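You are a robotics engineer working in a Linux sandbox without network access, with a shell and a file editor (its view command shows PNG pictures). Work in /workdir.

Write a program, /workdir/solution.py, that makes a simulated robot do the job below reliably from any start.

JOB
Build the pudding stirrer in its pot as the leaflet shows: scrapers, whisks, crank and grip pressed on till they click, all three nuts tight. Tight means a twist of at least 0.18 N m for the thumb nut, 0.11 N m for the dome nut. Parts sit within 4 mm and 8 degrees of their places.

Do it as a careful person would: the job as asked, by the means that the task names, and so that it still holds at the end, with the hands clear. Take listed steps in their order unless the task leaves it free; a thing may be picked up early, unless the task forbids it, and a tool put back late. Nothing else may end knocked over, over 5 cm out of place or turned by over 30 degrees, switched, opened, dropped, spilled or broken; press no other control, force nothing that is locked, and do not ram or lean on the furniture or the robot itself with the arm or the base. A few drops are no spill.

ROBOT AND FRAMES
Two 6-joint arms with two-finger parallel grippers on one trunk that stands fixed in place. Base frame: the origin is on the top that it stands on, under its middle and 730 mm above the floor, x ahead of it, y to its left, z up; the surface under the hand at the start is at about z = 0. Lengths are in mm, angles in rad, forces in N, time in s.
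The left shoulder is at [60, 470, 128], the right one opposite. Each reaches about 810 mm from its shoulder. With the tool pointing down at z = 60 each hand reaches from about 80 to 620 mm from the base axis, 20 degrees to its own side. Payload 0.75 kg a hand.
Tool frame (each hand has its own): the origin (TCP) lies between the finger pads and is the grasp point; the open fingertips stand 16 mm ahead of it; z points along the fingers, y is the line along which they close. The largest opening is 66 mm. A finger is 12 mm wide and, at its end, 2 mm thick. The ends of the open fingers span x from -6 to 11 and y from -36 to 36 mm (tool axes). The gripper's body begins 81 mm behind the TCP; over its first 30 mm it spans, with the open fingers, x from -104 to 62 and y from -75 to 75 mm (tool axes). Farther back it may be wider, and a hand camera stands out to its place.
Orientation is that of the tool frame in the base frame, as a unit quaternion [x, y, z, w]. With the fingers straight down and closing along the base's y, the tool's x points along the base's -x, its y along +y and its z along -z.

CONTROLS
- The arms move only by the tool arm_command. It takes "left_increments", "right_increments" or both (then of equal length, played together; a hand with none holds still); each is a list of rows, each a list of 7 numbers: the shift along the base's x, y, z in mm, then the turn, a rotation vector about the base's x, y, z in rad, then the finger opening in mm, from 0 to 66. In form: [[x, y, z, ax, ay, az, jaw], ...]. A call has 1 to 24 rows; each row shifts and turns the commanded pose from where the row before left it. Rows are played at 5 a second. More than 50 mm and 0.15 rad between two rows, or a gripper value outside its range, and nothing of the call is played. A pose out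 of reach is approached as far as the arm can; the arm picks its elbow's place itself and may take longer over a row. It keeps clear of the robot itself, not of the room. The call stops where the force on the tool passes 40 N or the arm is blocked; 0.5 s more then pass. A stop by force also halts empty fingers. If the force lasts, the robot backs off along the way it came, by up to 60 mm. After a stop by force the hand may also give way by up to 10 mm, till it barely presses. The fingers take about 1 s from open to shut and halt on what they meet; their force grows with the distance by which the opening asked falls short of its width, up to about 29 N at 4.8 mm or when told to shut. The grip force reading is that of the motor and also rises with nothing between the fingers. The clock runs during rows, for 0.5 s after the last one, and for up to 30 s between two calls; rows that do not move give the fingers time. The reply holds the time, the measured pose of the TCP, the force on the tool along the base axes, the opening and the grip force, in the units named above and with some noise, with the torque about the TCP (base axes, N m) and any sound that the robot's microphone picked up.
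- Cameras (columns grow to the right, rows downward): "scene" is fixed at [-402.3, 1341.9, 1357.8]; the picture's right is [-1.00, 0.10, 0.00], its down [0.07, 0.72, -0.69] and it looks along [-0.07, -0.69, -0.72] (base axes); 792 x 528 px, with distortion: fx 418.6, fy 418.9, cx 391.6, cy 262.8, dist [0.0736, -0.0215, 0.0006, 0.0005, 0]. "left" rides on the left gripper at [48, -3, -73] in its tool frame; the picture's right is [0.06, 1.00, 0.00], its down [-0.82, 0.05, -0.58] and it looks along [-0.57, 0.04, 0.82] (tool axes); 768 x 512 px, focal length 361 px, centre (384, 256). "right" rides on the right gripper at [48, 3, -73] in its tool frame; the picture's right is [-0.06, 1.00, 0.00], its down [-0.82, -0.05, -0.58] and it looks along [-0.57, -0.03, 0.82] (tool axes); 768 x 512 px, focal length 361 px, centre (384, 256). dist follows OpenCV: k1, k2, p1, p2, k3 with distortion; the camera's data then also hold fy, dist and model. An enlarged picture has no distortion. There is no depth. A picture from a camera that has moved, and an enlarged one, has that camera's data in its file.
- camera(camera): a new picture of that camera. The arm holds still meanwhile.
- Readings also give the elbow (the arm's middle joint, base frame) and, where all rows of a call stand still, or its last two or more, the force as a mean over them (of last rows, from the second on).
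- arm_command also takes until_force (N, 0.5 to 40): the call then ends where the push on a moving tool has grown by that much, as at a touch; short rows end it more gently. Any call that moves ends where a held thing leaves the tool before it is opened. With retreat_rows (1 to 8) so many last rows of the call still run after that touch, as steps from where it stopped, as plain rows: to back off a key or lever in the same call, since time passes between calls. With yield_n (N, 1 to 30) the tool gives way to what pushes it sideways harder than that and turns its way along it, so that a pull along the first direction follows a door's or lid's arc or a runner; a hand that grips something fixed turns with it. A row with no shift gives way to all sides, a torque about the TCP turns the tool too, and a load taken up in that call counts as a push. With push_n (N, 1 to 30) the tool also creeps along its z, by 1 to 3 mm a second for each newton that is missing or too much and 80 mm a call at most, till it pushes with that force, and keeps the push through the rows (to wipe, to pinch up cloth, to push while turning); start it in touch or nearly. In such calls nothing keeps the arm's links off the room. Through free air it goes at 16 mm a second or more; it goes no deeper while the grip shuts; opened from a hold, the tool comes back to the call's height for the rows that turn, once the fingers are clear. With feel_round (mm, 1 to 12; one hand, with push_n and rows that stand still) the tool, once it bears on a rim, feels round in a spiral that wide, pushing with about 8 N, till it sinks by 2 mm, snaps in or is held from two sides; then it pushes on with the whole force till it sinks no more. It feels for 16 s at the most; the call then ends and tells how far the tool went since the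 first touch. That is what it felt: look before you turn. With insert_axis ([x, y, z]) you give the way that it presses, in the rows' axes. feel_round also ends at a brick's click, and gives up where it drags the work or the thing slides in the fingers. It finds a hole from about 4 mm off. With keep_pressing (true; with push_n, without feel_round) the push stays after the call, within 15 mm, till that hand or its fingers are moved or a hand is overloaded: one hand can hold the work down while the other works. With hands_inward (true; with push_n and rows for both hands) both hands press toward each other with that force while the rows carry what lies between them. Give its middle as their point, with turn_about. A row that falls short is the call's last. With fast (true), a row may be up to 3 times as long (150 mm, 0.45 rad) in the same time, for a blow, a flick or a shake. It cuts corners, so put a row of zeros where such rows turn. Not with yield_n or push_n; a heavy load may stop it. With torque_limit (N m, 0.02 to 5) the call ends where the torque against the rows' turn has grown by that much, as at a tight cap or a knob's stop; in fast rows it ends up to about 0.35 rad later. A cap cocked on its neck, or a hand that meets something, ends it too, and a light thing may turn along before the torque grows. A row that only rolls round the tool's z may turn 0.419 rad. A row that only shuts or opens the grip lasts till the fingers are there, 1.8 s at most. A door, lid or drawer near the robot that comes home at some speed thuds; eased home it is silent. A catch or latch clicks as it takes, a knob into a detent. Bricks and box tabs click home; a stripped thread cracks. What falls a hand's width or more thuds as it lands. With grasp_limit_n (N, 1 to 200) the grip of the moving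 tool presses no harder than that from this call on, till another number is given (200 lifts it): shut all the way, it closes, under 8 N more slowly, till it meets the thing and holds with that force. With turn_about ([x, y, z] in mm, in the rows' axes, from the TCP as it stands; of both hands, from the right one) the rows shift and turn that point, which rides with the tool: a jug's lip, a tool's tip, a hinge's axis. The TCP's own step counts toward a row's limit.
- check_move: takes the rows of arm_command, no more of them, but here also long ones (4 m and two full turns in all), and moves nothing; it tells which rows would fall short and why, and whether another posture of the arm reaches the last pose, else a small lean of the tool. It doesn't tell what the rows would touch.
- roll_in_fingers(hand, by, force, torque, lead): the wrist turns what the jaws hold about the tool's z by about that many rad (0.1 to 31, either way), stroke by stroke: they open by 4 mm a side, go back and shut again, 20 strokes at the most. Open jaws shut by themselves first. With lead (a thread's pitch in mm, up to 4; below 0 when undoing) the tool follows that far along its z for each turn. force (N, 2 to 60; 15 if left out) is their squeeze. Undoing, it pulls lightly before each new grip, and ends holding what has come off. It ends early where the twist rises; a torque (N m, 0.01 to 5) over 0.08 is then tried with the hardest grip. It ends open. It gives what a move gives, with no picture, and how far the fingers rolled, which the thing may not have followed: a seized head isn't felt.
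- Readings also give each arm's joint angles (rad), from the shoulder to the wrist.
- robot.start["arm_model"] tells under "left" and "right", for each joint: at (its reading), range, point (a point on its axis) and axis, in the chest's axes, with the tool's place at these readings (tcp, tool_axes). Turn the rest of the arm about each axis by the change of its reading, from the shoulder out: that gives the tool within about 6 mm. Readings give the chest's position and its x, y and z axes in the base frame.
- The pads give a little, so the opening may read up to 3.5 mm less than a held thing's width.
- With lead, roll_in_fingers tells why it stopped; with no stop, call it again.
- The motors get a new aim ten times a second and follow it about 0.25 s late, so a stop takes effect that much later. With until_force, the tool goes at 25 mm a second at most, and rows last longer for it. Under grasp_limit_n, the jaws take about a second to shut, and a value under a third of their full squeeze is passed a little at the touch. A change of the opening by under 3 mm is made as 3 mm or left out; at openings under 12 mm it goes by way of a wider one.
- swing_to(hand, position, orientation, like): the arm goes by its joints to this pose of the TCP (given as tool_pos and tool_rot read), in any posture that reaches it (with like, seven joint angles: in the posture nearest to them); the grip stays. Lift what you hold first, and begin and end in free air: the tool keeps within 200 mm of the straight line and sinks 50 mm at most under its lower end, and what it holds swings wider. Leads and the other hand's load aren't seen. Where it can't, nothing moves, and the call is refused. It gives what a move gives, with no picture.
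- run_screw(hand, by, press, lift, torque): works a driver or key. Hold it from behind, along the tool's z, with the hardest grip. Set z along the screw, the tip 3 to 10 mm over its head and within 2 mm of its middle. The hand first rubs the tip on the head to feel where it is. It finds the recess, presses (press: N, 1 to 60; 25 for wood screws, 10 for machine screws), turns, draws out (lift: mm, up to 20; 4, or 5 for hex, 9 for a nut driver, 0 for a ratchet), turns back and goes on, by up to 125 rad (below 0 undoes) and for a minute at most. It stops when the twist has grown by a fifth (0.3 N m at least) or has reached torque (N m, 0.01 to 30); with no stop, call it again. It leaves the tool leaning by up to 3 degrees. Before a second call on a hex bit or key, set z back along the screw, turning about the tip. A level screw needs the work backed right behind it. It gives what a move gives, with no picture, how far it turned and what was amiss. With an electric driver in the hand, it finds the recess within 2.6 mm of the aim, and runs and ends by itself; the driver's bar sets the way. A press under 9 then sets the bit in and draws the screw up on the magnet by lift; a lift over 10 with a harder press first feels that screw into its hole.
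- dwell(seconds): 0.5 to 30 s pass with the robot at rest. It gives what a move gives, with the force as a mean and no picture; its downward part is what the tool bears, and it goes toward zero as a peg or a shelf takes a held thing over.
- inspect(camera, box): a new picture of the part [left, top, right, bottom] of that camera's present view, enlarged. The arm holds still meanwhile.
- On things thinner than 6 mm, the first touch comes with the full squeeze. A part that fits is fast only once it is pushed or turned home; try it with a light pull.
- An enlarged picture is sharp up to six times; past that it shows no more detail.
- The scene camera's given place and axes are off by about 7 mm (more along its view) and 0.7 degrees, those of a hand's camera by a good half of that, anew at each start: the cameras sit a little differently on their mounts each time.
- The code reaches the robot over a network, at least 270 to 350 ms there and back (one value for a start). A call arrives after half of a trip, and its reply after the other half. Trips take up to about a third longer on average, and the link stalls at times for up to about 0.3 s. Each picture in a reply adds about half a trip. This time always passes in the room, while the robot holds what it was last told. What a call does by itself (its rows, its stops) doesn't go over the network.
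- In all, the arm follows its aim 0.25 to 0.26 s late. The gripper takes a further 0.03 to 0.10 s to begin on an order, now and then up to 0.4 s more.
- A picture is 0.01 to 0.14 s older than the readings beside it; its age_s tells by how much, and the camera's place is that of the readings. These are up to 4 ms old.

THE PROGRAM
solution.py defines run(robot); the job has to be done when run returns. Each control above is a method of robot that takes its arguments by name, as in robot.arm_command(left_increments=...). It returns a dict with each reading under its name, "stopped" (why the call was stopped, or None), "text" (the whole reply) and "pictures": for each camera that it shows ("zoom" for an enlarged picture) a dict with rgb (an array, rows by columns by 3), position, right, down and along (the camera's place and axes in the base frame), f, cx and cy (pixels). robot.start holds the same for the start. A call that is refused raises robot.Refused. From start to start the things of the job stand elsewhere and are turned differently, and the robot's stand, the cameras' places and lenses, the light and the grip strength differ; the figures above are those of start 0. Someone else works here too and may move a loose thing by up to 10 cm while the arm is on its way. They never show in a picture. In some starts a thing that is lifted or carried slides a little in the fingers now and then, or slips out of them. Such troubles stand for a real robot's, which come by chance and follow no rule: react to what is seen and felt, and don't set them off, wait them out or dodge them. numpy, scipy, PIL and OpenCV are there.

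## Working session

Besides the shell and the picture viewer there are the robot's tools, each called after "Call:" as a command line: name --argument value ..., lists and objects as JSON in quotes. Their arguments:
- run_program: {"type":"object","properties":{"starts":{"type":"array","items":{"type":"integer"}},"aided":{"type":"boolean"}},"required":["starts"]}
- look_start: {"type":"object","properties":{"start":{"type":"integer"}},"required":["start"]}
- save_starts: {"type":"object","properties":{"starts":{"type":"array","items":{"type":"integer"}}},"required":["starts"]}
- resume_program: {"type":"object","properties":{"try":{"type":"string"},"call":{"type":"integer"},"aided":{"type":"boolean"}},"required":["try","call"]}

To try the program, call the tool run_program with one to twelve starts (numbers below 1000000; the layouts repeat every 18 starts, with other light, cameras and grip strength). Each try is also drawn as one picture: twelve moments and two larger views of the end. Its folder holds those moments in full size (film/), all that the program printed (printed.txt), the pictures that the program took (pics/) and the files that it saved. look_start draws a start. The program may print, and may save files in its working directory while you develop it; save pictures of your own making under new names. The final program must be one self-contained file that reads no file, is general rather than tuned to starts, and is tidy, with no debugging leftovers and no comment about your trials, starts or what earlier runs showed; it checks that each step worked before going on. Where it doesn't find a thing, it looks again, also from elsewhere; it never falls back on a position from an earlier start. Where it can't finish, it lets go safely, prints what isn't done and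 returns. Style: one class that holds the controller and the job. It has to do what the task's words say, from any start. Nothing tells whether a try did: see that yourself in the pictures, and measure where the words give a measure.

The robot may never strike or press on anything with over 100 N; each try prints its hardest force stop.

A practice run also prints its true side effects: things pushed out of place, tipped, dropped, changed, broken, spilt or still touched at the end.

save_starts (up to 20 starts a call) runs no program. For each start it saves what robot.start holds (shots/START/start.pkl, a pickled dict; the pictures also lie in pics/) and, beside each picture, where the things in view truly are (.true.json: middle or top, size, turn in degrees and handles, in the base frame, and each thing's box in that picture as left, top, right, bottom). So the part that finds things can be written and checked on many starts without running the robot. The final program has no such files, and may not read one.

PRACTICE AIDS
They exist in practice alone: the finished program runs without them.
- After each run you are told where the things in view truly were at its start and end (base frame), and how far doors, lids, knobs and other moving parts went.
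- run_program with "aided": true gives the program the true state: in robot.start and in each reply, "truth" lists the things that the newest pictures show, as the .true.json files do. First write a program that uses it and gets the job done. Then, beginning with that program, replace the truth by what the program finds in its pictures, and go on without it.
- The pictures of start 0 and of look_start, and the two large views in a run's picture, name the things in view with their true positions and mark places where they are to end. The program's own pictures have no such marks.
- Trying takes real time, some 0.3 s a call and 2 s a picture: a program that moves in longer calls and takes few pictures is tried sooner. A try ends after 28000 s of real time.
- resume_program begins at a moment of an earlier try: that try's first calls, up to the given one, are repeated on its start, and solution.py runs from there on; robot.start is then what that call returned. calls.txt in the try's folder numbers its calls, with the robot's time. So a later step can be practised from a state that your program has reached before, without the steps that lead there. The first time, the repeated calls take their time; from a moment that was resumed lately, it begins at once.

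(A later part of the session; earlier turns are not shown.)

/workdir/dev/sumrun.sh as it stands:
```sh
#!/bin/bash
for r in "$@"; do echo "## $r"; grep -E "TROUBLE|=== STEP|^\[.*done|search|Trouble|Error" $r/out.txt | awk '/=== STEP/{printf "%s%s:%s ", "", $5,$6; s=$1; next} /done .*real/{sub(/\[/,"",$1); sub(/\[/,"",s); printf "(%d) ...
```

Call:
run_program --starts '[1021,1022,1023,1024,1025,1026,1027,1028,1029]' --aided true

```text
start 1021: the program ran to its end; ended at 3099 s after 1387 calls; force stops 0; side effects: none; picture: runs/053_start1021/film.png
truly, at the start (base frame, mm): stirring pot middle [405.0, 112.0, 52.0], turned -89.0 degrees; stirrer paddle middle [435.0, 390.0, 71.0], turned -45.0 degrees; half lid middle [420.0, -174.0, 22.0], turned 0.0 degrees; half lid middle [424.0, -314.0, 22.0], turned -101.0 degrees; wooden bridge middle [365.0, -90.0, 24.0], turned 0.0 degrees; shaft bush middle [189.0, -112.0, 11.0], turned 84.0 degrees; pot scraper middle [243.0, 357.0, 17.0], turned -104.0 degrees; whisk cage middle [330.0, 410.0, 41.0], turned -90.0 degrees; thumb nut middle [330.0, 330.0, 17.0], turned -90.0 degrees; pot scraper middle [228.0, 300.0, 17.0], turned -113.0 degrees; whisk cage middle [272.0, 534.0, 27.0], turned 132.0 degrees; thumb nut middle [152.0, 289.0, 7.0], turned -172.0 degrees; stirrer crank middle [295.0, -188.0, 27.0], turned -90.0 degrees; dome nut middle [223.0, -298.0, 20.0], turned 80.0 degrees; wooden grip middle [347.0, -269.0, 22.0], turned 51.0 degrees; bridge board middle [365.0, -190.0, 9.0], turned -90.0 degrees
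truly, at the end (base frame, mm): stirring pot middle [169.0, 26.0, 52.0], turned -93.0 degrees; stirrer paddle middle [170.0, 27.0, 66.0], turned -92.0 degrees; half lid middle [116.0, 29.0, 86.0], turned 87.0 degrees; half lid middle [222.0, 25.0, 86.0], turned -93.0 degrees; wooden bridge middle [169.0, 27.0, 86.0], turned 87.0 degrees; shaft bush middle [170.0, 27.0, 92.0], turned 107.0 degrees; pot scraper middle [169.0, -33.0, 38.0], turned -92.0 degrees; thumb nut middle [175.0, 130.0, 99.0], turned -28.0 degrees; pot scraper middle [172.0, 87.0, 38.0], turned -92.0 degrees; thumb nut middle [164.0, -78.0, 99.0], turned -23.0 degrees; stirrer crank middle [170.0, -1.0, 119.0], turned -91.0 degrees; dome nut middle [170.0, 27.0, 127.0], turned 111.0 degrees; wooden grip middle [169.0, -32.0, 132.0], turned 93.0 degrees; paddle board middle [365.0, 410.0, 5.0], turned -90.0 degrees; bridge board middle [365.0, -190.0, 9.0], turned -90.0 degrees

start 1022: the program ran to its end; ended at 909 s after 434 calls; force stops 1, the hardest at 44 N; side effects: none; picture: runs/053_start1022/film.png
truly, at the start (base frame, mm): stirring pot middle [365.0, 115.0, 52.0], turned -90.0 degrees; stirrer paddle middle [427.0, 387.0, 71.0], turned -46.0 degrees; half lid middle [409.0, -190.0, 22.0], turned -177.0 degrees; half lid middle [263.0, -383.0, 19.0], turned 93.0 degrees; wooden bridge middle [357.0, -106.0, 24.0], turned 2.0 degrees; shaft bush middle [380.0, -358.0, 11.0], turned -79.0 degrees; whisk cage middle [323.0, 408.0, 41.0], turned -91.0 degrees; thumb nut middle [322.0, 328.0, 17.0], turned -91.0 degrees; pot scraper middle [157.0, 287.0, 7.0], turned 21.0 degrees; whisk cage middle [256.0, 427.0, 27.0], turned -12.0 degrees; thumb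 nut middle [217.0, 341.0, 17.0], turned 113.0 degrees; stirrer crank middle [290.0, -207.0, 27.0], turned -88.0 degrees; dome nut middle [331.0, -362.0, 10.0], turned 74.0 degrees; wooden grip middle [145.0, -96.0, 12.0], turned -149.0 degrees; paddle board middle [358.0, 407.0, 5.0], turned -91.0 degrees; bridge board middle [360.0, -206.0, 9.0], turned -88.0 degrees
truly, at the end (base frame, mm): stirring pot middle [168.0, 18.0, 52.0], turned -90.0 degrees; stirrer paddle middle [168.0, 19.0, 66.0], turned -89.0 degrees; half lid middle [409.0, -190.0, 22.0], turned -177.0 degrees; half lid middle [263.0, -383.0, 19.0], turned 93.0 degrees; wooden bridge middle [357.0, -106.0, 24.0], turned 2.0 degrees; shaft bush middle [380.0, -358.0, 11.0], turned -79.0 degrees; pot scraper middle [149.0, 334.0, 7.0], turned -92.0 degrees; whisk cage middle [323.0, 408.0, 41.0], turned -91.0 degrees; thumb nut middle [322.0, 328.0, 17.0], turned -91.0 degrees; pot scraper middle [155.0, 281.0, 7.0], turned 20.0 degrees; whisk cage middle [258.0, 434.0, 27.0], turned 78.0 degrees; thumb nut middle [217.0, 341.0, 17.0], turned 113.0 degrees; stirrer crank middle [290.0, -207.0, 27.0], turned -88.0 degrees; dome nut middle [331.0, -362.0, 10.0], turned 74.0 degrees; wooden grip middle [206.0, 199.0, 12.0], turned -96.0 degrees; paddle board middle [358.0, 407.0, 5.0], turned -91.0 degrees

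start 1023: the program ran to its end; ended at 3248 s after 1464 calls; force stops 0; side effects: none; picture: runs/053_start1023/film.png
truly, at the start (base frame, mm): stirring pot middle [365.0, 115.0, 52.0], turned -90.0 degrees; stirrer paddle middle [435.0, 390.0, 71.0], turned -45.0 degrees; half lid middle [411.0, -174.0, 22.0], turned 4.0 degrees; half lid middle [482.0, -262.0, 22.0], turned 12.0 degrees; wooden bridge middle [350.0, -94.0, 24.0], turned 4.0 degrees; shaft bush middle [232.0, -304.0, 21.0], turned -113.0 degrees; pot scraper middle [262.0, 582.0, 7.0], turned -13.0 degrees; whisk cage middle [330.0, 410.0, 41.0], turned -90.0 degrees; thumb nut middle [295.0, 320.0, 17.0], turned 17.0 degrees; pot scraper middle [242.0, 411.0, 17.0], turned 179.0 degrees; whisk cage middle [311.0, 567.0, 17.0], turned -14.0 degrees; thumb nut middle [268.0, 504.0, 17.0], turned -163.0 degrees; stirrer crank middle [287.0, -197.0, 27.0], turned -86.0 degrees; dome nut middle [484.0, -3.0, 10.0], turned -37.0 degrees; wooden grip middle [390.0, -358.0, 12.0], turned -45.0 degrees; bridge board middle [357.0, -194.0, 9.0], turned -86.0 degrees
truly, at the end (base frame, mm): stirring pot middle [197.0, 31.0, 52.0], turned -90.0 degrees; stirrer paddle middle [199.0, 33.0, 66.0], turned -92.0 degrees; half lid middle [145.0, 32.0, 86.0], turned 90.0 degrees; half lid middle [250.0, 31.0, 86.0], turned -90.0 degrees; wooden bridge middle [198.0, 32.0, 86.0], turned 90.0 degrees; shaft bush middle [198.0, 32.0, 92.0], turned -49.0 degrees; whisk cage middle [245.0, 31.0, 41.0], turned -100.0 degrees; thumb nut middle [197.0, 135.0, 99.0], turned -57.0 degrees; thumb nut middle [196.0, -73.0, 99.0], turned -101.0 degrees; stirrer crank middle [198.0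, 5.0, 119.0], turned -92.0 degrees; dome nut middle [199.0, 33.0, 127.0], turned -54.0 degrees; wooden grip middle [196.0, -26.0, 132.0], turned 18.0 degrees; paddle board middle [365.0, 410.0, 5.0], turned -90.0 degrees; bridge board middle [357.0, -194.0, 9.0], turned -86.0 degrees

start 1024: the program ran to its end; ended at 3106 s after 1369 calls; force stops 0; side effects: none; picture: runs/053_start1024/film.png
truly, at the start (base frame, mm): stirring pot middle [377.0, 115.0, 52.0], turned -92.0 degrees; stirrer paddle middle [435.0, 390.0, 71.0], turned -45.0 degrees; half lid middle [410.0, -176.0, 22.0], turned 3.0 degrees; half lid middle [507.0, -325.0, 23.0], turned -65.0 degrees; wooden bridge middle [350.0, -95.0, 24.0], turned 3.0 degrees; shaft bush middle [244.0, -297.0, 21.0], turned -145.0 degrees; pot scraper middle [266.0, 579.0, 7.0], turned 21.0 degrees; whisk cage middle [278.0, 452.0, 27.0], turned -108.0 degrees; thumb nut middle [330.0, 330.0, 17.0], turned -90.0 degrees; pot scraper middle [222.0, 572.0, 7.0], turned 56.0 degrees; whisk cage middle [356.0, 559.0, 18.0], turned 77.0 degrees; stirrer crank middle [286.0, -196.0, 27.0], turned -87.0 degrees; dome nut middle [371.0, -345.0, 15.0], turned 7.0 degrees; wooden grip middle [190.0, -361.0, 12.0], turned -167.0 degrees; paddle board middle [365.0, 410.0, 5.0], turned -90.0 degrees; bridge board middle [356.0, -195.0, 9.0], turned -87.0 degrees
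truly, at the end (base frame, mm): stirring pot middle [189.0, 30.0, 52.0], turned -92.0 degrees; stirrer paddle middle [187.0, 31.0, 66.0], turned -90.0 degrees; half lid middle [137.0, 34.0, 86.0], turned 88.0 degrees; half lid middle [242.0, 28.0, 86.0], turned -92.0 degrees; wooden bridge middle [189.0, 31.0, 86.0], turned 88.0 degrees; shaft bush middle [188.0, 31.0, 92.0], turned -70.0 degrees; whisk cage middle [141.0, 31.0, 41.0], turned -36.0 degrees; thumb nut middle [194.0, 134.0, 99.0], turned -162.0 degrees; whisk cage middle [233.0, 31.0, 41.0], turned 63.0 degrees; thumb nut middle [185.0, -73.0, 99.0], turned -61.0 degrees; stirrer crank middle [187.0, 3.0, 119.0], turned -90.0 degrees; dome nut middle [187.0, 31.0, 127.0], turned -20.0 degrees; wooden grip middle [187.0, -28.0, 132.0], turned -133.0 degrees; paddle board middle [365.0, 410.0, 5.0], turned -90.0 degrees; bridge board middle [356.0, -194.0, 9.0], turned -87.0 degrees

start 1025: the program ran to its end; ended at 3015 s after 1339 calls; force stops 0; side effects: none; picture: runs/053_start1025/film.png
truly, at the start (base frame, mm): stirring pot middle [406.0, 123.0, 52.0], turned -86.0 degrees; stirrer paddle middle [435.0, 390.0, 71.0], turned -45.0 degrees; half lid middle [420.0, -174.0, 22.0], turned 0.0 degrees; half lid middle [475.0, -305.0, 22.0], turned 12.0 degrees; wooden bridge middle [365.0, -90.0, 24.0], turned 0.0 degrees; shaft bush middle [322.0, -379.0, 11.0], turned -59.0 degrees; pot scraper middle [182.0, 252.0, 7.0], turned 97.0 degrees; whisk cage middle [330.0, 410.0, 41.0], turned -90.0 degrees; thumb nut middle [330.0, 330.0, 17.0], turned -90.0 degrees; pot scraper middle [246.0, 287.0, 17.0], turned -118.0 degrees; whisk cage middle [293.0, 571.0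, 17.0], turned 156.0 degrees; thumb nut middle [220.0, 531.0, 17.0], turned -30.0 degrees; stirrer crank middle [295.0, -188.0, 27.0], turned -90.0 degrees; dome nut middle [345.0, -327.0, 20.0], turned 168.0 degrees; wooden grip middle [170.0, -109.0, 12.0], turned -104.0 degrees; bridge board middle [365.0, -190.0, 9.0], turned -90.0 degrees
truly, at the end (base frame, mm): stirring pot middle [158.0, 39.0, 52.0], turned -87.0 degrees; stirrer paddle middle [158.0, 40.0, 66.0], turned -88.0 degrees; half lid middle [105.0, 38.0, 86.0], turned 93.0 degrees; half lid middle [211.0, 42.0, 86.0], turned -87.0 degrees; wooden bridge middle [157.0, 39.0, 86.0], turned 93.0 degrees; shaft bush middle [158.0, 40.0, 92.0], turned 15.0 degrees; whisk cage middle [204.0, 42.0, 41.0], turned -92.0 degrees; thumb nut middle [152.0, 143.0, 99.0], turned 179.0 degrees; pot scraper middle [161.0, -20.0, 38.0], turned -87.0 degrees; whisk cage middle [112.0, 38.0, 41.0], turned 65.0 degrees; thumb nut middle [164.0, -65.0, 99.0], turned 83.0 degrees; stirrer crank middle [159.0, 12.0, 119.0], turned -88.0 degrees; dome nut middle [158.0, 40.0, 127.0], turned -134.0 degrees; wooden grip middle [161.0, -19.0, 132.0], turned 176.0 degrees; paddle board middle [365.0, 410.0, 5.0], turned -90.0 degrees; bridge board middle [365.0, -190.0, 9.0], turned -90.0 degrees

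start 1026: the program ran to its end; ended at 3129 s after 1393 calls; force stops 0; side effects: none; picture: runs/053_start1026/film.png
truly, at the start (base frame, mm): stirring pot middle [404.0, 119.0, 52.0], turned -88.0 degrees; stirrer paddle middle [435.0, 390.0, 71.0], turned -45.0 degrees; half lid middle [424.0, -177.0, 22.0], turned 0.0 degrees; half lid middle [494.0, -340.0, 21.0], turned 131.0 degrees; wooden bridge middle [370.0, -92.0, 24.0], turned 0.0 degrees; shaft bush middle [314.0, -388.0, 11.0], turned -147.0 degrees; pot scraper middle [240.0, 444.0, 17.0], turned -31.0 degrees; whisk cage middle [330.0, 410.0, 41.0], turned -90.0 degrees; thumb nut middle [330.0, 330.0, 17.0], turned -90.0 degrees; pot scraper middle [227.0, 253.0, 7.0], turned -103.0 degrees; whisk cage middle [295.0, 540.0, 27.0], turned -5.0 degrees; thumb nut middle [248.0, 306.0, 17.0], turned -25.0 degrees; stirrer crank middle [299.0, -190.0, 27.0], turned -90.0 degrees; dome nut middle [181.0, -313.0, 10.0], turned 26.0 degrees; wooden grip middle [379.0, -319.0, 22.0], turned 104.0 degrees; bridge board middle [369.0, -192.0, 9.0], turned -90.0 degrees
truly, at the end (base frame, mm): stirring pot middle [173.0, 22.0, 52.0], turned -90.0 degrees; stirrer paddle middle [174.0, 23.0, 66.0], turned -89.0 degrees; half lid middle [227.0, 23.0, 86.0], turned -90.0 degrees; half lid middle [120.0, 23.0, 86.0], turned 89.0 degrees; wooden bridge middle [173.0, 23.0, 86.0], turned 90.0 degrees; shaft bush middle [173.0, 23.0, 92.0], turned 2.0 degrees; pot scraper middle [176.0, -37.0, 38.0], turned -89.0 degrees; whisk cage middle [220.0, 24.0, 41.0], turned -153.0 degrees; thumb nut middle [173.0, -82.0, 99.0], turned -31.0 degrees; whisk cage middle [128.0, 22.0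, 41.0], turned 2.0 degrees; thumb nut middle [174.0, 126.0, 99.0], turned -78.0 degrees; stirrer crank middle [175.0, -5.0, 119.0], turned -88.0 degrees; dome nut middle [174.0, 23.0, 127.0], turned 49.0 degrees; wooden grip middle [176.0, -36.0, 132.0], turned -94.0 degrees; paddle board middle [365.0, 410.0, 5.0], turned -90.0 degrees; bridge board middle [369.0, -192.0, 9.0], turned -90.0 degrees

start 1027: the program ran to its end; ended at 3256 s after 1496 calls; force stops 0; side effects: none; picture: runs/053_start1027/film.png
truly, at the start (base frame, mm): stirring pot middle [365.0, 115.0, 52.0], turned -90.0 degrees; stirrer paddle middle [435.0, 390.0, 71.0], turned -45.0 degrees; half lid middle [414.0, -162.0, 22.0], turned 1.0 degrees; half lid middle [449.0, -313.0, 22.0], turned -82.0 degrees; wooden bridge middle [357.0, -78.0, 24.0], turned 1.0 degrees; shaft bush middle [279.0, -368.0, 11.0], turned -145.0 degrees; pot scraper middle [252.0, 476.0, 17.0], turned -36.0 degrees; whisk cage middle [330.0, 410.0, 41.0], turned -90.0 degrees; thumb nut middle [291.0, 342.0, 17.0], turned 35.0 degrees; pot scraper middle [283.0, 299.0, 17.0], turned 156.0 degrees; whisk cage middle [324.0, 563.0, 17.0], turned 31.0 degrees; thumb nut middle [160.0, 261.0, 7.0], turned -101.0 degrees; stirrer crank middle [289.0, -178.0, 27.0], turned -89.0 degrees; dome nut middle [169.0, -296.0, 10.0], turned 179.0 degrees; wooden grip middle [631.0, -236.0, 12.0], turned -21.0 degrees; bridge board middle [359.0, -178.0, 9.0], turned -89.0 degrees
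truly, at the end (base frame, mm): stirring pot middle [170.0, 45.0, 52.0], turned -95.0 degrees; stirrer paddle middle [171.0, 44.0, 66.0], turned -98.0 degrees; half lid middle [117.0, 49.0, 86.0], turned 85.0 degrees; half lid middle [223.0, 40.0, 86.0], turned -95.0 degrees; wooden bridge middle [169.0, 45.0, 86.0], turned 85.0 degrees; shaft bush middle [170.0, 45.0, 92.0], turned 98.0 degrees; whisk cage middle [216.0, 38.0, 41.0], turned -93.0 degrees; thumb nut middle [161.0, -59.0, 99.0], turned -43.0 degrees; whisk cage middle [125.0, 51.0, 41.0], turned 44.0 degrees; thumb nut middle [179.0, 148.0, 99.0], turned -92.0 degrees; stirrer crank middle [167.0, 17.0, 119.0], turned -98.0 degrees; dome nut middle [171.0, 44.0, 127.0], turned -54.0 degrees; wooden grip middle [163.0, -14.0, 132.0], turned 81.0 degrees; paddle board middle [365.0, 410.0, 5.0], turned -90.0 degrees; bridge board middle [359.0, -178.0, 9.0], turned -89.0 degrees

start 1028: the program ran to its end; ended at 2932 s after 1413 calls; force stops 0; side effects: none; picture: runs/053_start1028/film.png
truly, at the start (base frame, mm): stirring pot middle [365.0, -85.0, 52.0], turned -90.0 degrees; stirrer paddle middle [435.0, 190.0, 71.0], turned -45.0 degrees; half lid middle [420.0, -374.0, 22.0], turned 0.0 degrees; half lid middle [490.0, -479.0, 22.0], turned -174.0 degrees; wooden bridge middle [365.0, -290.0, 24.0], turned 0.0 degrees; shaft bush middle [360.0, -556.0, 11.0], turned -142.0 degrees; pot scraper middle [357.0, 384.0, 7.0], turned 65.0 degrees; whisk cage middle [330.0, 210.0, 41.0], turned -90.0 degrees; thumb nut middle [330.0, 130.0, 17.0], turned -90.0 degrees; pot scraper middle [226.0, 55.0, 12.0], turned 161.0 degrees; whisk cage middle [151.0, 116.0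, 17.0], turned -34.0 degrees; thumb nut middle [191.0, 315.0, 7.0], turned -173.0 degrees; stirrer crank middle [295.0, -388.0, 27.0], turned -90.0 degrees; dome nut middle [440.0, -560.0, 10.0], turned 76.0 degrees; wooden grip middle [244.0, -498.0, 23.0], turned 119.0 degrees; paddle board middle [365.0, 210.0, 5.0], turned -90.0 degrees
truly, at the end (base frame, mm): stirring pot middle [235.0, -22.0, 52.0], turned -94.0 degrees; stirrer paddle middle [236.0, -23.0, 66.0], turned -93.0 degrees; half lid middle [183.0, -19.0, 86.0], turned 85.0 degrees; half lid middle [288.0, -25.0, 86.0], turned -94.0 degrees; wooden bridge middle [234.0, -22.0, 86.0], turned 86.0 degrees; shaft bush middle [235.0, -22.0, 92.0], turned -71.0 degrees; thumb nut middle [243.0, 82.0, 99.0], turned -135.0 degrees; pot scraper middle [232.0, -82.0, 38.0], turned -93.0 degrees; whisk cage middle [282.0, -25.0, 41.0], turned -12.0 degrees; thumb nut middle [228.0, -126.0, 99.0], turned -124.0 degrees; stirrer crank middle [234.0, -51.0, 119.0], turned -93.0 degrees; dome nut middle [236.0, -23.0, 127.0], turned -159.0 degrees; wooden grip middle [233.0, -82.0, 132.0], turned -26.0 degrees; bridge board middle [365.0, -390.0, 9.0], turned -90.0 degrees; paddle board middle [365.0, 210.0, 5.0], turned -90.0 degrees

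start 1029: the program ran to its end; ended at 3260 s after 1480 calls; force stops 0; side effects: none; picture: runs/053_start1029/film.png
truly, at the start (base frame, mm): stirring pot middle [365.0, -35.0, 52.0], turned -90.0 degrees; stirrer paddle middle [435.0, 240.0, 71.0], turned -45.0 degrees; half lid middle [420.0, -324.0, 22.0], turned 0.0 degrees; half lid middle [420.0, -422.0, 22.0], turned 0.0 degrees; wooden bridge middle [365.0, -240.0, 24.0], turned 0.0 degrees; shaft bush middle [335.0, -528.0, 11.0], turned -107.0 degrees; pot scraper middle [493.0, 58.0, 7.0], turned 112.0 degrees; whisk cage middle [330.0, 260.0, 41.0], turned -90.0 degrees; thumb nut middle [330.0, 180.0, 17.0], turned -90.0 degrees; pot scraper middle [342.0, 400.0, 14.0], turned 167.0 degrees; whisk cage middle [175.0, 172.0, 17.0], turned -147.0 degrees; thumb nut middle [313.0, 438.0, 7.0], turned -9.0 degrees; stirrer crank middle [295.0, -338.0, 27.0], turned -90.0 degrees; dome nut middle [253.0, -287.0, 20.0], turned 145.0 degrees; wooden grip middle [419.0, -491.0, 18.0], turned -46.0 degrees; bridge board middle [365.0, -340.0, 9.0], turned -90.0 degrees
truly, at the end (base frame, mm): stirring pot middle [194.0, -14.0, 52.0], turned -88.0 degrees; stirrer paddle middle [196.0, -15.0, 66.0], turned -89.0 degrees; half lid middle [141.0, -17.0, 86.0], turned 93.0 degrees; half lid middle [247.0, -14.0, 86.0], turned -88.0 degrees; wooden bridge middle [194.0, -15.0, 86.0], turned 92.0 degrees; shaft bush middle [195.0, -15.0, 92.0], turned 7.0 degrees; pot scraper middle [195.0, 45.0, 38.0], turned -89.0 degrees; whisk cage middle [150.0, -15.0, 41.0], turned 82.0 degrees; thumb nut middle [191.0, 90.0, 99.0], turned 175.0 degrees; whisk cage middle [242.0,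 -14.0, 41.0], turned 34.0 degrees; thumb nut middle [198.0, -118.0, 99.0], turned 54.0 degrees; stirrer crank middle [196.0, -43.0, 119.0], turned -89.0 degrees; dome nut middle [196.0, -15.0, 127.0], turned 150.0 degrees; wooden grip middle [197.0, -74.0, 132.0], turned -102.0 degrees; bridge board middle [365.0, -340.0, 9.0], turned -90.0 degrees; paddle board middle [365.0, 260.0, 5.0], turned -90.0 degrees
```

```bash
cd /workdir; dev/sumrun.sh runs/053_start* | cut -c1-260; grep -v "fit \|settle" runs/053_start1022/out.txt | sed -n '/STEP 2/,$p' | cut -c1-220 | head -70
```

```text
## runs/053_start1021
0:pot (58) 1:paddle (47) 2:scraper (57) 3:scraper (88) 4:whisk (61) 5:whisk (54) 6:bridge (47) 7:bush (54) 8:thumb (161) 9:thumb (194) 10:lid (65) 11:lid (60) 12:crank (72) 13:dome (172) 14:grip (59) 15:crank's (41) 
## runs/053_start1022
0:pot (52) 1:paddle (42) 2:scraper 
   [218 522s] TROUBLE the left hand stops short ['install', 'put_on', 'fetch', 'pick', 'close_in']

   [253 586s] TROUBLE something is in the way of the left hand ['install', 'put_on', 'fetch', 'pick', 'close_in', 'settle']

   [280 646s] TROUBLE the left hand stops short ['install', 'put_on', 'fetch', 'pick', 'close_in']

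   [316 700s] TROUBLE something is in the way of the left hand ['install', 'put_on', 'fetch', 'pick', 'close_in', 'settle']

   [342 750s] TROUBLE something is in the way of the left hand ['install', 'put_on', 'fetch', 'pick', 'close_in', 'settle']

   [367 800s] TROUBLE something is in the way of the left hand ['install', 'put_on', 'fetch', 'pick', 'close_in', 'settle']

   [399 852s] TROUBLE stopped in row 6 (left hand): the force on the tool passed its limit at 44 N (the readings are from after the stop); the commanded pose is now the measured one ['install', 'put_on', 'fetch', 'pick', 'close_in', 

   [432 905s] TROUBLE something is in the way of the left hand ['install', 'put_on', 'fetch', 'pick', 'close_in', 'settle']
step();:b.step=k+1; 
       raise Trouble("it went wrong too often")

   <run_path>.Trouble: it went wrong too often

## runs/053_start1023

   [134 345s]   search grip -> None  
0:pot (54) 1:paddle (49) 2:scraper (56) 3:scraper (85) 4:whisk (66) 5:whisk (46) 6:bridge (50) 7:bush (55) 8:thumb (179) 9:thumb (244) 10:lid (61) 11:lid (51) 12:crank (65) 13:dome (164) 14:grip (64) 15:crank's (39) 
## runs/053_start1024
0:pot (26) 1:paddle (42) 2:scraper (62) 3:scraper (57) 4:whisk 
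   [323 746s]   search whisk -> None  10s
(75) 5:whisk (62) 6:bridge (47) 7:bush (56) 8:thumb (143) 9:thumb (176) 10:lid 
   [899 2074s] TROUBLE something is in the way of the right hand ['install', 'put_on', 'lay_on_rim', 'hover', 'settle']
(80) 11:lid (46) 12:crank (71) 13:dome (189) 14:grip (61) 15:crank's (66) 
## runs/053_start1025
0:pot (52) 1:paddle (47) 2:scraper (56) 3:scraper (84) 4:whisk (62) 5:whisk (52) 6:bridge (48) 7:bush (54) 8:thumb (159) 9:thumb (175) 10:lid (61) 11:lid (48) 12:crank (71) 13:dome (167) 14:grip (66) 15:crank's (34) 
## runs/053_start1026
0:pot (27) 1:paddle (55) 2:scraper (60) 3:scraper (63) 4:whisk 
   [344 762s]   search whisk -> None  9s

   [344 762s] TROUBLE the whisk has been moved ['install', 'put_on', 'fetch', 'pick', 'arrive']
(102) 5:whisk 
   [435 975s]   search whisk -> None  11s
(74) 6:bridge (42) 7:bush (67) 8:thumb (150) 9:thumb (178) 10:lid (70) 11:lid (52) 12:crank (66) 13:dome (183) 14:grip (60) 15:crank's (42) 
## runs/053_start1027
0:pot (28) 1:paddle 
   [142 338s] TROUBLE the paddle has slipped out of the fingers ['install', 'put_on', 'stand_in_pot', 'hover', 'arrive', 'travel', 'play', 'order']

   [170 403s]   search paddle -> None  
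(82) 2:scraper (64) 3:scraper (93) 4:whisk (62) 5:whisk (44) 6:bridge (50) 7:bush (63) 8:thumb (229) 9:thumb (179) 10:lid 
   [1029 2237s] TROUBLE the lid has slipped out of the fingers ['install', 'put_on', 'lay_on_rim', 'hover', 'arrive', 'travel', 'play', 'order']

   [1058 2306s]   search lid -> None  
(108) 11:lid (48) 12:crank (68) 13:dome (180) 14:grip (62) 15:crank's (41) 
## runs/053_start1028
0:pot (56) 1:paddle (69) 2:scraper (58) 3:scraper (56) 4:whisk (67) 5:whisk (50) 6:bridge (44) 7:bush (61) 8:thumb (183) 9:thumb (175) 10:lid (90) 11:lid (55) 12:crank (68) 13:dome (186) 14:grip (64) 15:crank's (37) 
## runs/053_start1029
0:pot (25) 1:paddle (70) 2:scraper (59) 3:scraper (58) 4:whisk 
   [331 720s] TROUBLE the whisk has slipped out of the fingers ['install', 'put_on', 'fetch', 'pick', 'play', 'order']

   [378 839s] TROUBLE the whisk has been moved ['install', 'put_on', 'fetch', 'pick', 'arrive']
(135) 5:whisk 
   [476 1067s]   search whisk -> None  8s

   [476 1067s] TROUBLE the whisk has been moved ['install', 'put_on', 'fetch', 'pick', 'arrive']
(95) 6:bridge (40) 7:bush (49) 8:thumb (176) 9:thumb (169) 10:lid (55) 11:lid (48) 12:crank (69) 13:dome (165) 14:grip 
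   [1338 2967s]   search grip -> None  

   [1347 2986s] TROUBLE the grip has slipped out of the fingers ['install', 'put_on', 'fetch', 'pick', 'play', 'order']
(108) 15:crank's (63) 
[191 470s] === STEP 2 scraper
[205 503s]     close scraper [76, 77, 78] 0.57 at [174.45 333.3    7.93] d [-0.66  0.37  0.56] col 0.13 tilt 90.3 yaw -91.7
[206 503s]   permits left T[171.5 333.5 18.5] -> True  
[207 503s]   permits left T[138.9 334.5 20.7] -> True  
[208 503s]   permits left T[138.6 324.5 20.8] -> True  
[209 503s]   permits left T[129.6 324.7 20.7] -> True  
[209 503s]   choose_grasp scraper . -> (left,T[129.6 324.7 20.7],66.00) lean 1 
[218 522s] TROUBLE the left hand stops short ['install', 'put_on', 'fetch', 'pick', 'close_in']
[220 531s]   draw_back -> None  
[233 563s]     close scraper [83, 84, 85] 0.56 at [174.25 333.17   7.83] d [ 0.04  0.01 -0.06] col 0.13 tilt 90.2 yaw -91.6
[234 563s]   permits left T[163.4 333.5 22.6] -> True  
[235 563s]   permits left T[138.7 334.2 20.5] -> False  
[236 563s]   permits left T[129.7 334.4 20.5] -> False  
[237 563s]   permits left T[141.3 334.1 20.1] -> False  
[238 563s]   permits left T[132.5 334.3 22. ] -> False  
[239 563s]   permits left T[144.5 334.  18.6] -> False  
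[240 563s]   permits left T[162.6 323.5 22. ] -> False  
[241 563s]   permits left T[138.4 324.2 20.6] -> False  
[242 563s]   permits left T[138.4 324.2 20.6] -> False  
[243 563s]   permits left T[141. 324.1 20.1] -> False  
[244 563s]   permits left T[141. 324.1 20.1] -> False  
[245 563s]   permits left T[129.4 324.4 20.5] -> False  
[246 563s]   permits left T[129.4 324.4 20.5] -> False  
[247 563s]   permits left T[132.2 324.3 22. ] -> False  
[248 563s]   permits left T[132.2 324.3 22. ] -> False  
[248 563s]   choose_grasp scraper . -> (left,T[163.4 333.5 22.6],44.00) lean 26 
[255 594s]   draw_back -> None  
[268 626s]     close scraper [90, 91, 92] 0.54 at [174.33 333.19   7.91] d [ 0.01  0.   -0.  ] col 0.12 tilt 90.1 yaw -91.6
[269 626s]   permits left T[171.6 333.3 18.8] -> True  
[270 626s]   permits left T[138.8 334.2 20.7] -> False  
[271 626s]   permits left T[138.5 324.2 20.7] -> True  
[271 626s]   choose_grasp scraper . -> (left,T[138.5 324.2 20.7],66.00) lean 0 
[280 646s] TROUBLE the left hand stops short ['install', 'put_on', 'fetch', 'pick', 'close_in']
[281 650s]   draw_back -> None  
[294 682s]     close scraper [97, 98, 99] 0.54 at [174.39 333.1    7.83] d [0.03 0.01 0.  ] col 0.12 tilt 90.2 yaw -91.7
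[295 682s]   permits left T[138.9 334.2 20.7] -> False  
[296 682s]   permits left T[163.6 333.5 22.7] -> True  
[297 682s]   permits left T[172. 343.3 18.8] -> True  
[298 682s]   permits left T[172. 343.3 18.7] -> True  
[299 682s]   permits left T[129.9 334.5 20.6] -> False  
[300 682s]   permits left T[144.5 334.1 18.4] -> False  
[301 682s]   permits left T[132.7 334.4 22.1] -> False  
[302 682s]   permits left T[141.5 334.2 20.1] -> False  
[303 682s]   permits left T[141.2 324.2 20.3] -> False  
[304 682s]   permits left T[141.2 324.2 20.3] -> False  
[305 682s]   permits left T[138.6 324.2 20.7] -> False  
[306 682s]   permits left T[138.6 324.2 20.7] -> False  
[307 682s]   permits left T[162.8 323.5 22.2] -> False  
[308 682s]   permits left T[132.4 324.4 22.2] -> False  
[309 682s]   permits left T[132.4 324.4 22.1] -> False  
[310 682s]   permits left T[136.3 324.3 22.8] -> False  
[311 682s]   permits left T[129.6 324.5 20.7] -> False  
[312 682s]   permits left T[129.6 324.5 20.7] -> False  
[312 682s]   choose_grasp scraper . -> (left,T[172. 343.3 18.7],64.00) lean 26 
[317 703s]   draw_back -> None  
[330 736s]     close scraper [104, 105, 106] 0.55 at [174.29 333.14   8.03] d [-0.    0.01  0.04] col 0.13 tilt 90.1 yaw -91.6
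[331 736s]   permits left T[171.5 333.3 18.8] -> True  
[332 736s]   permits left T[141.4 334.1 20.3] -> False  
[333 736s]   permits left T[138.8 334.2 20.9] -> False  
[334 736s]   permits left T[129.8 334.5 20.8] -> False  
[335 736s]   permits left T[141.1 324.1 20.5] -> False  
[336 736s]   permits left T[141.1 324.1 20.5] -> False  
[337 736s]   permits left T[129.5 324.5 20.9] -> False  
[338 736s]   permits left T[132.3 324.4 22.3] -> False  
[338 736s]   choose_grasp scraper . -> (left,T[171.5 333.3 18.8],44.00) lean 26 
[343 753s]   draw_back -> None  
[356 786s]     close scraper [111, 112, 113] 0.54 at [174.29 333.19   8.24] d [-0.02 -0.    0.04] col 0.12 tilt 90.1 yaw -91.5
[357 786s]   permits left T[171.6 333.2 19.2] -> True  
[358 786s]   permits left T[129.8 334.3 21.1] -> False  
[359 786s]   permits left T[132.6 334.2 22.6] -> False  
```

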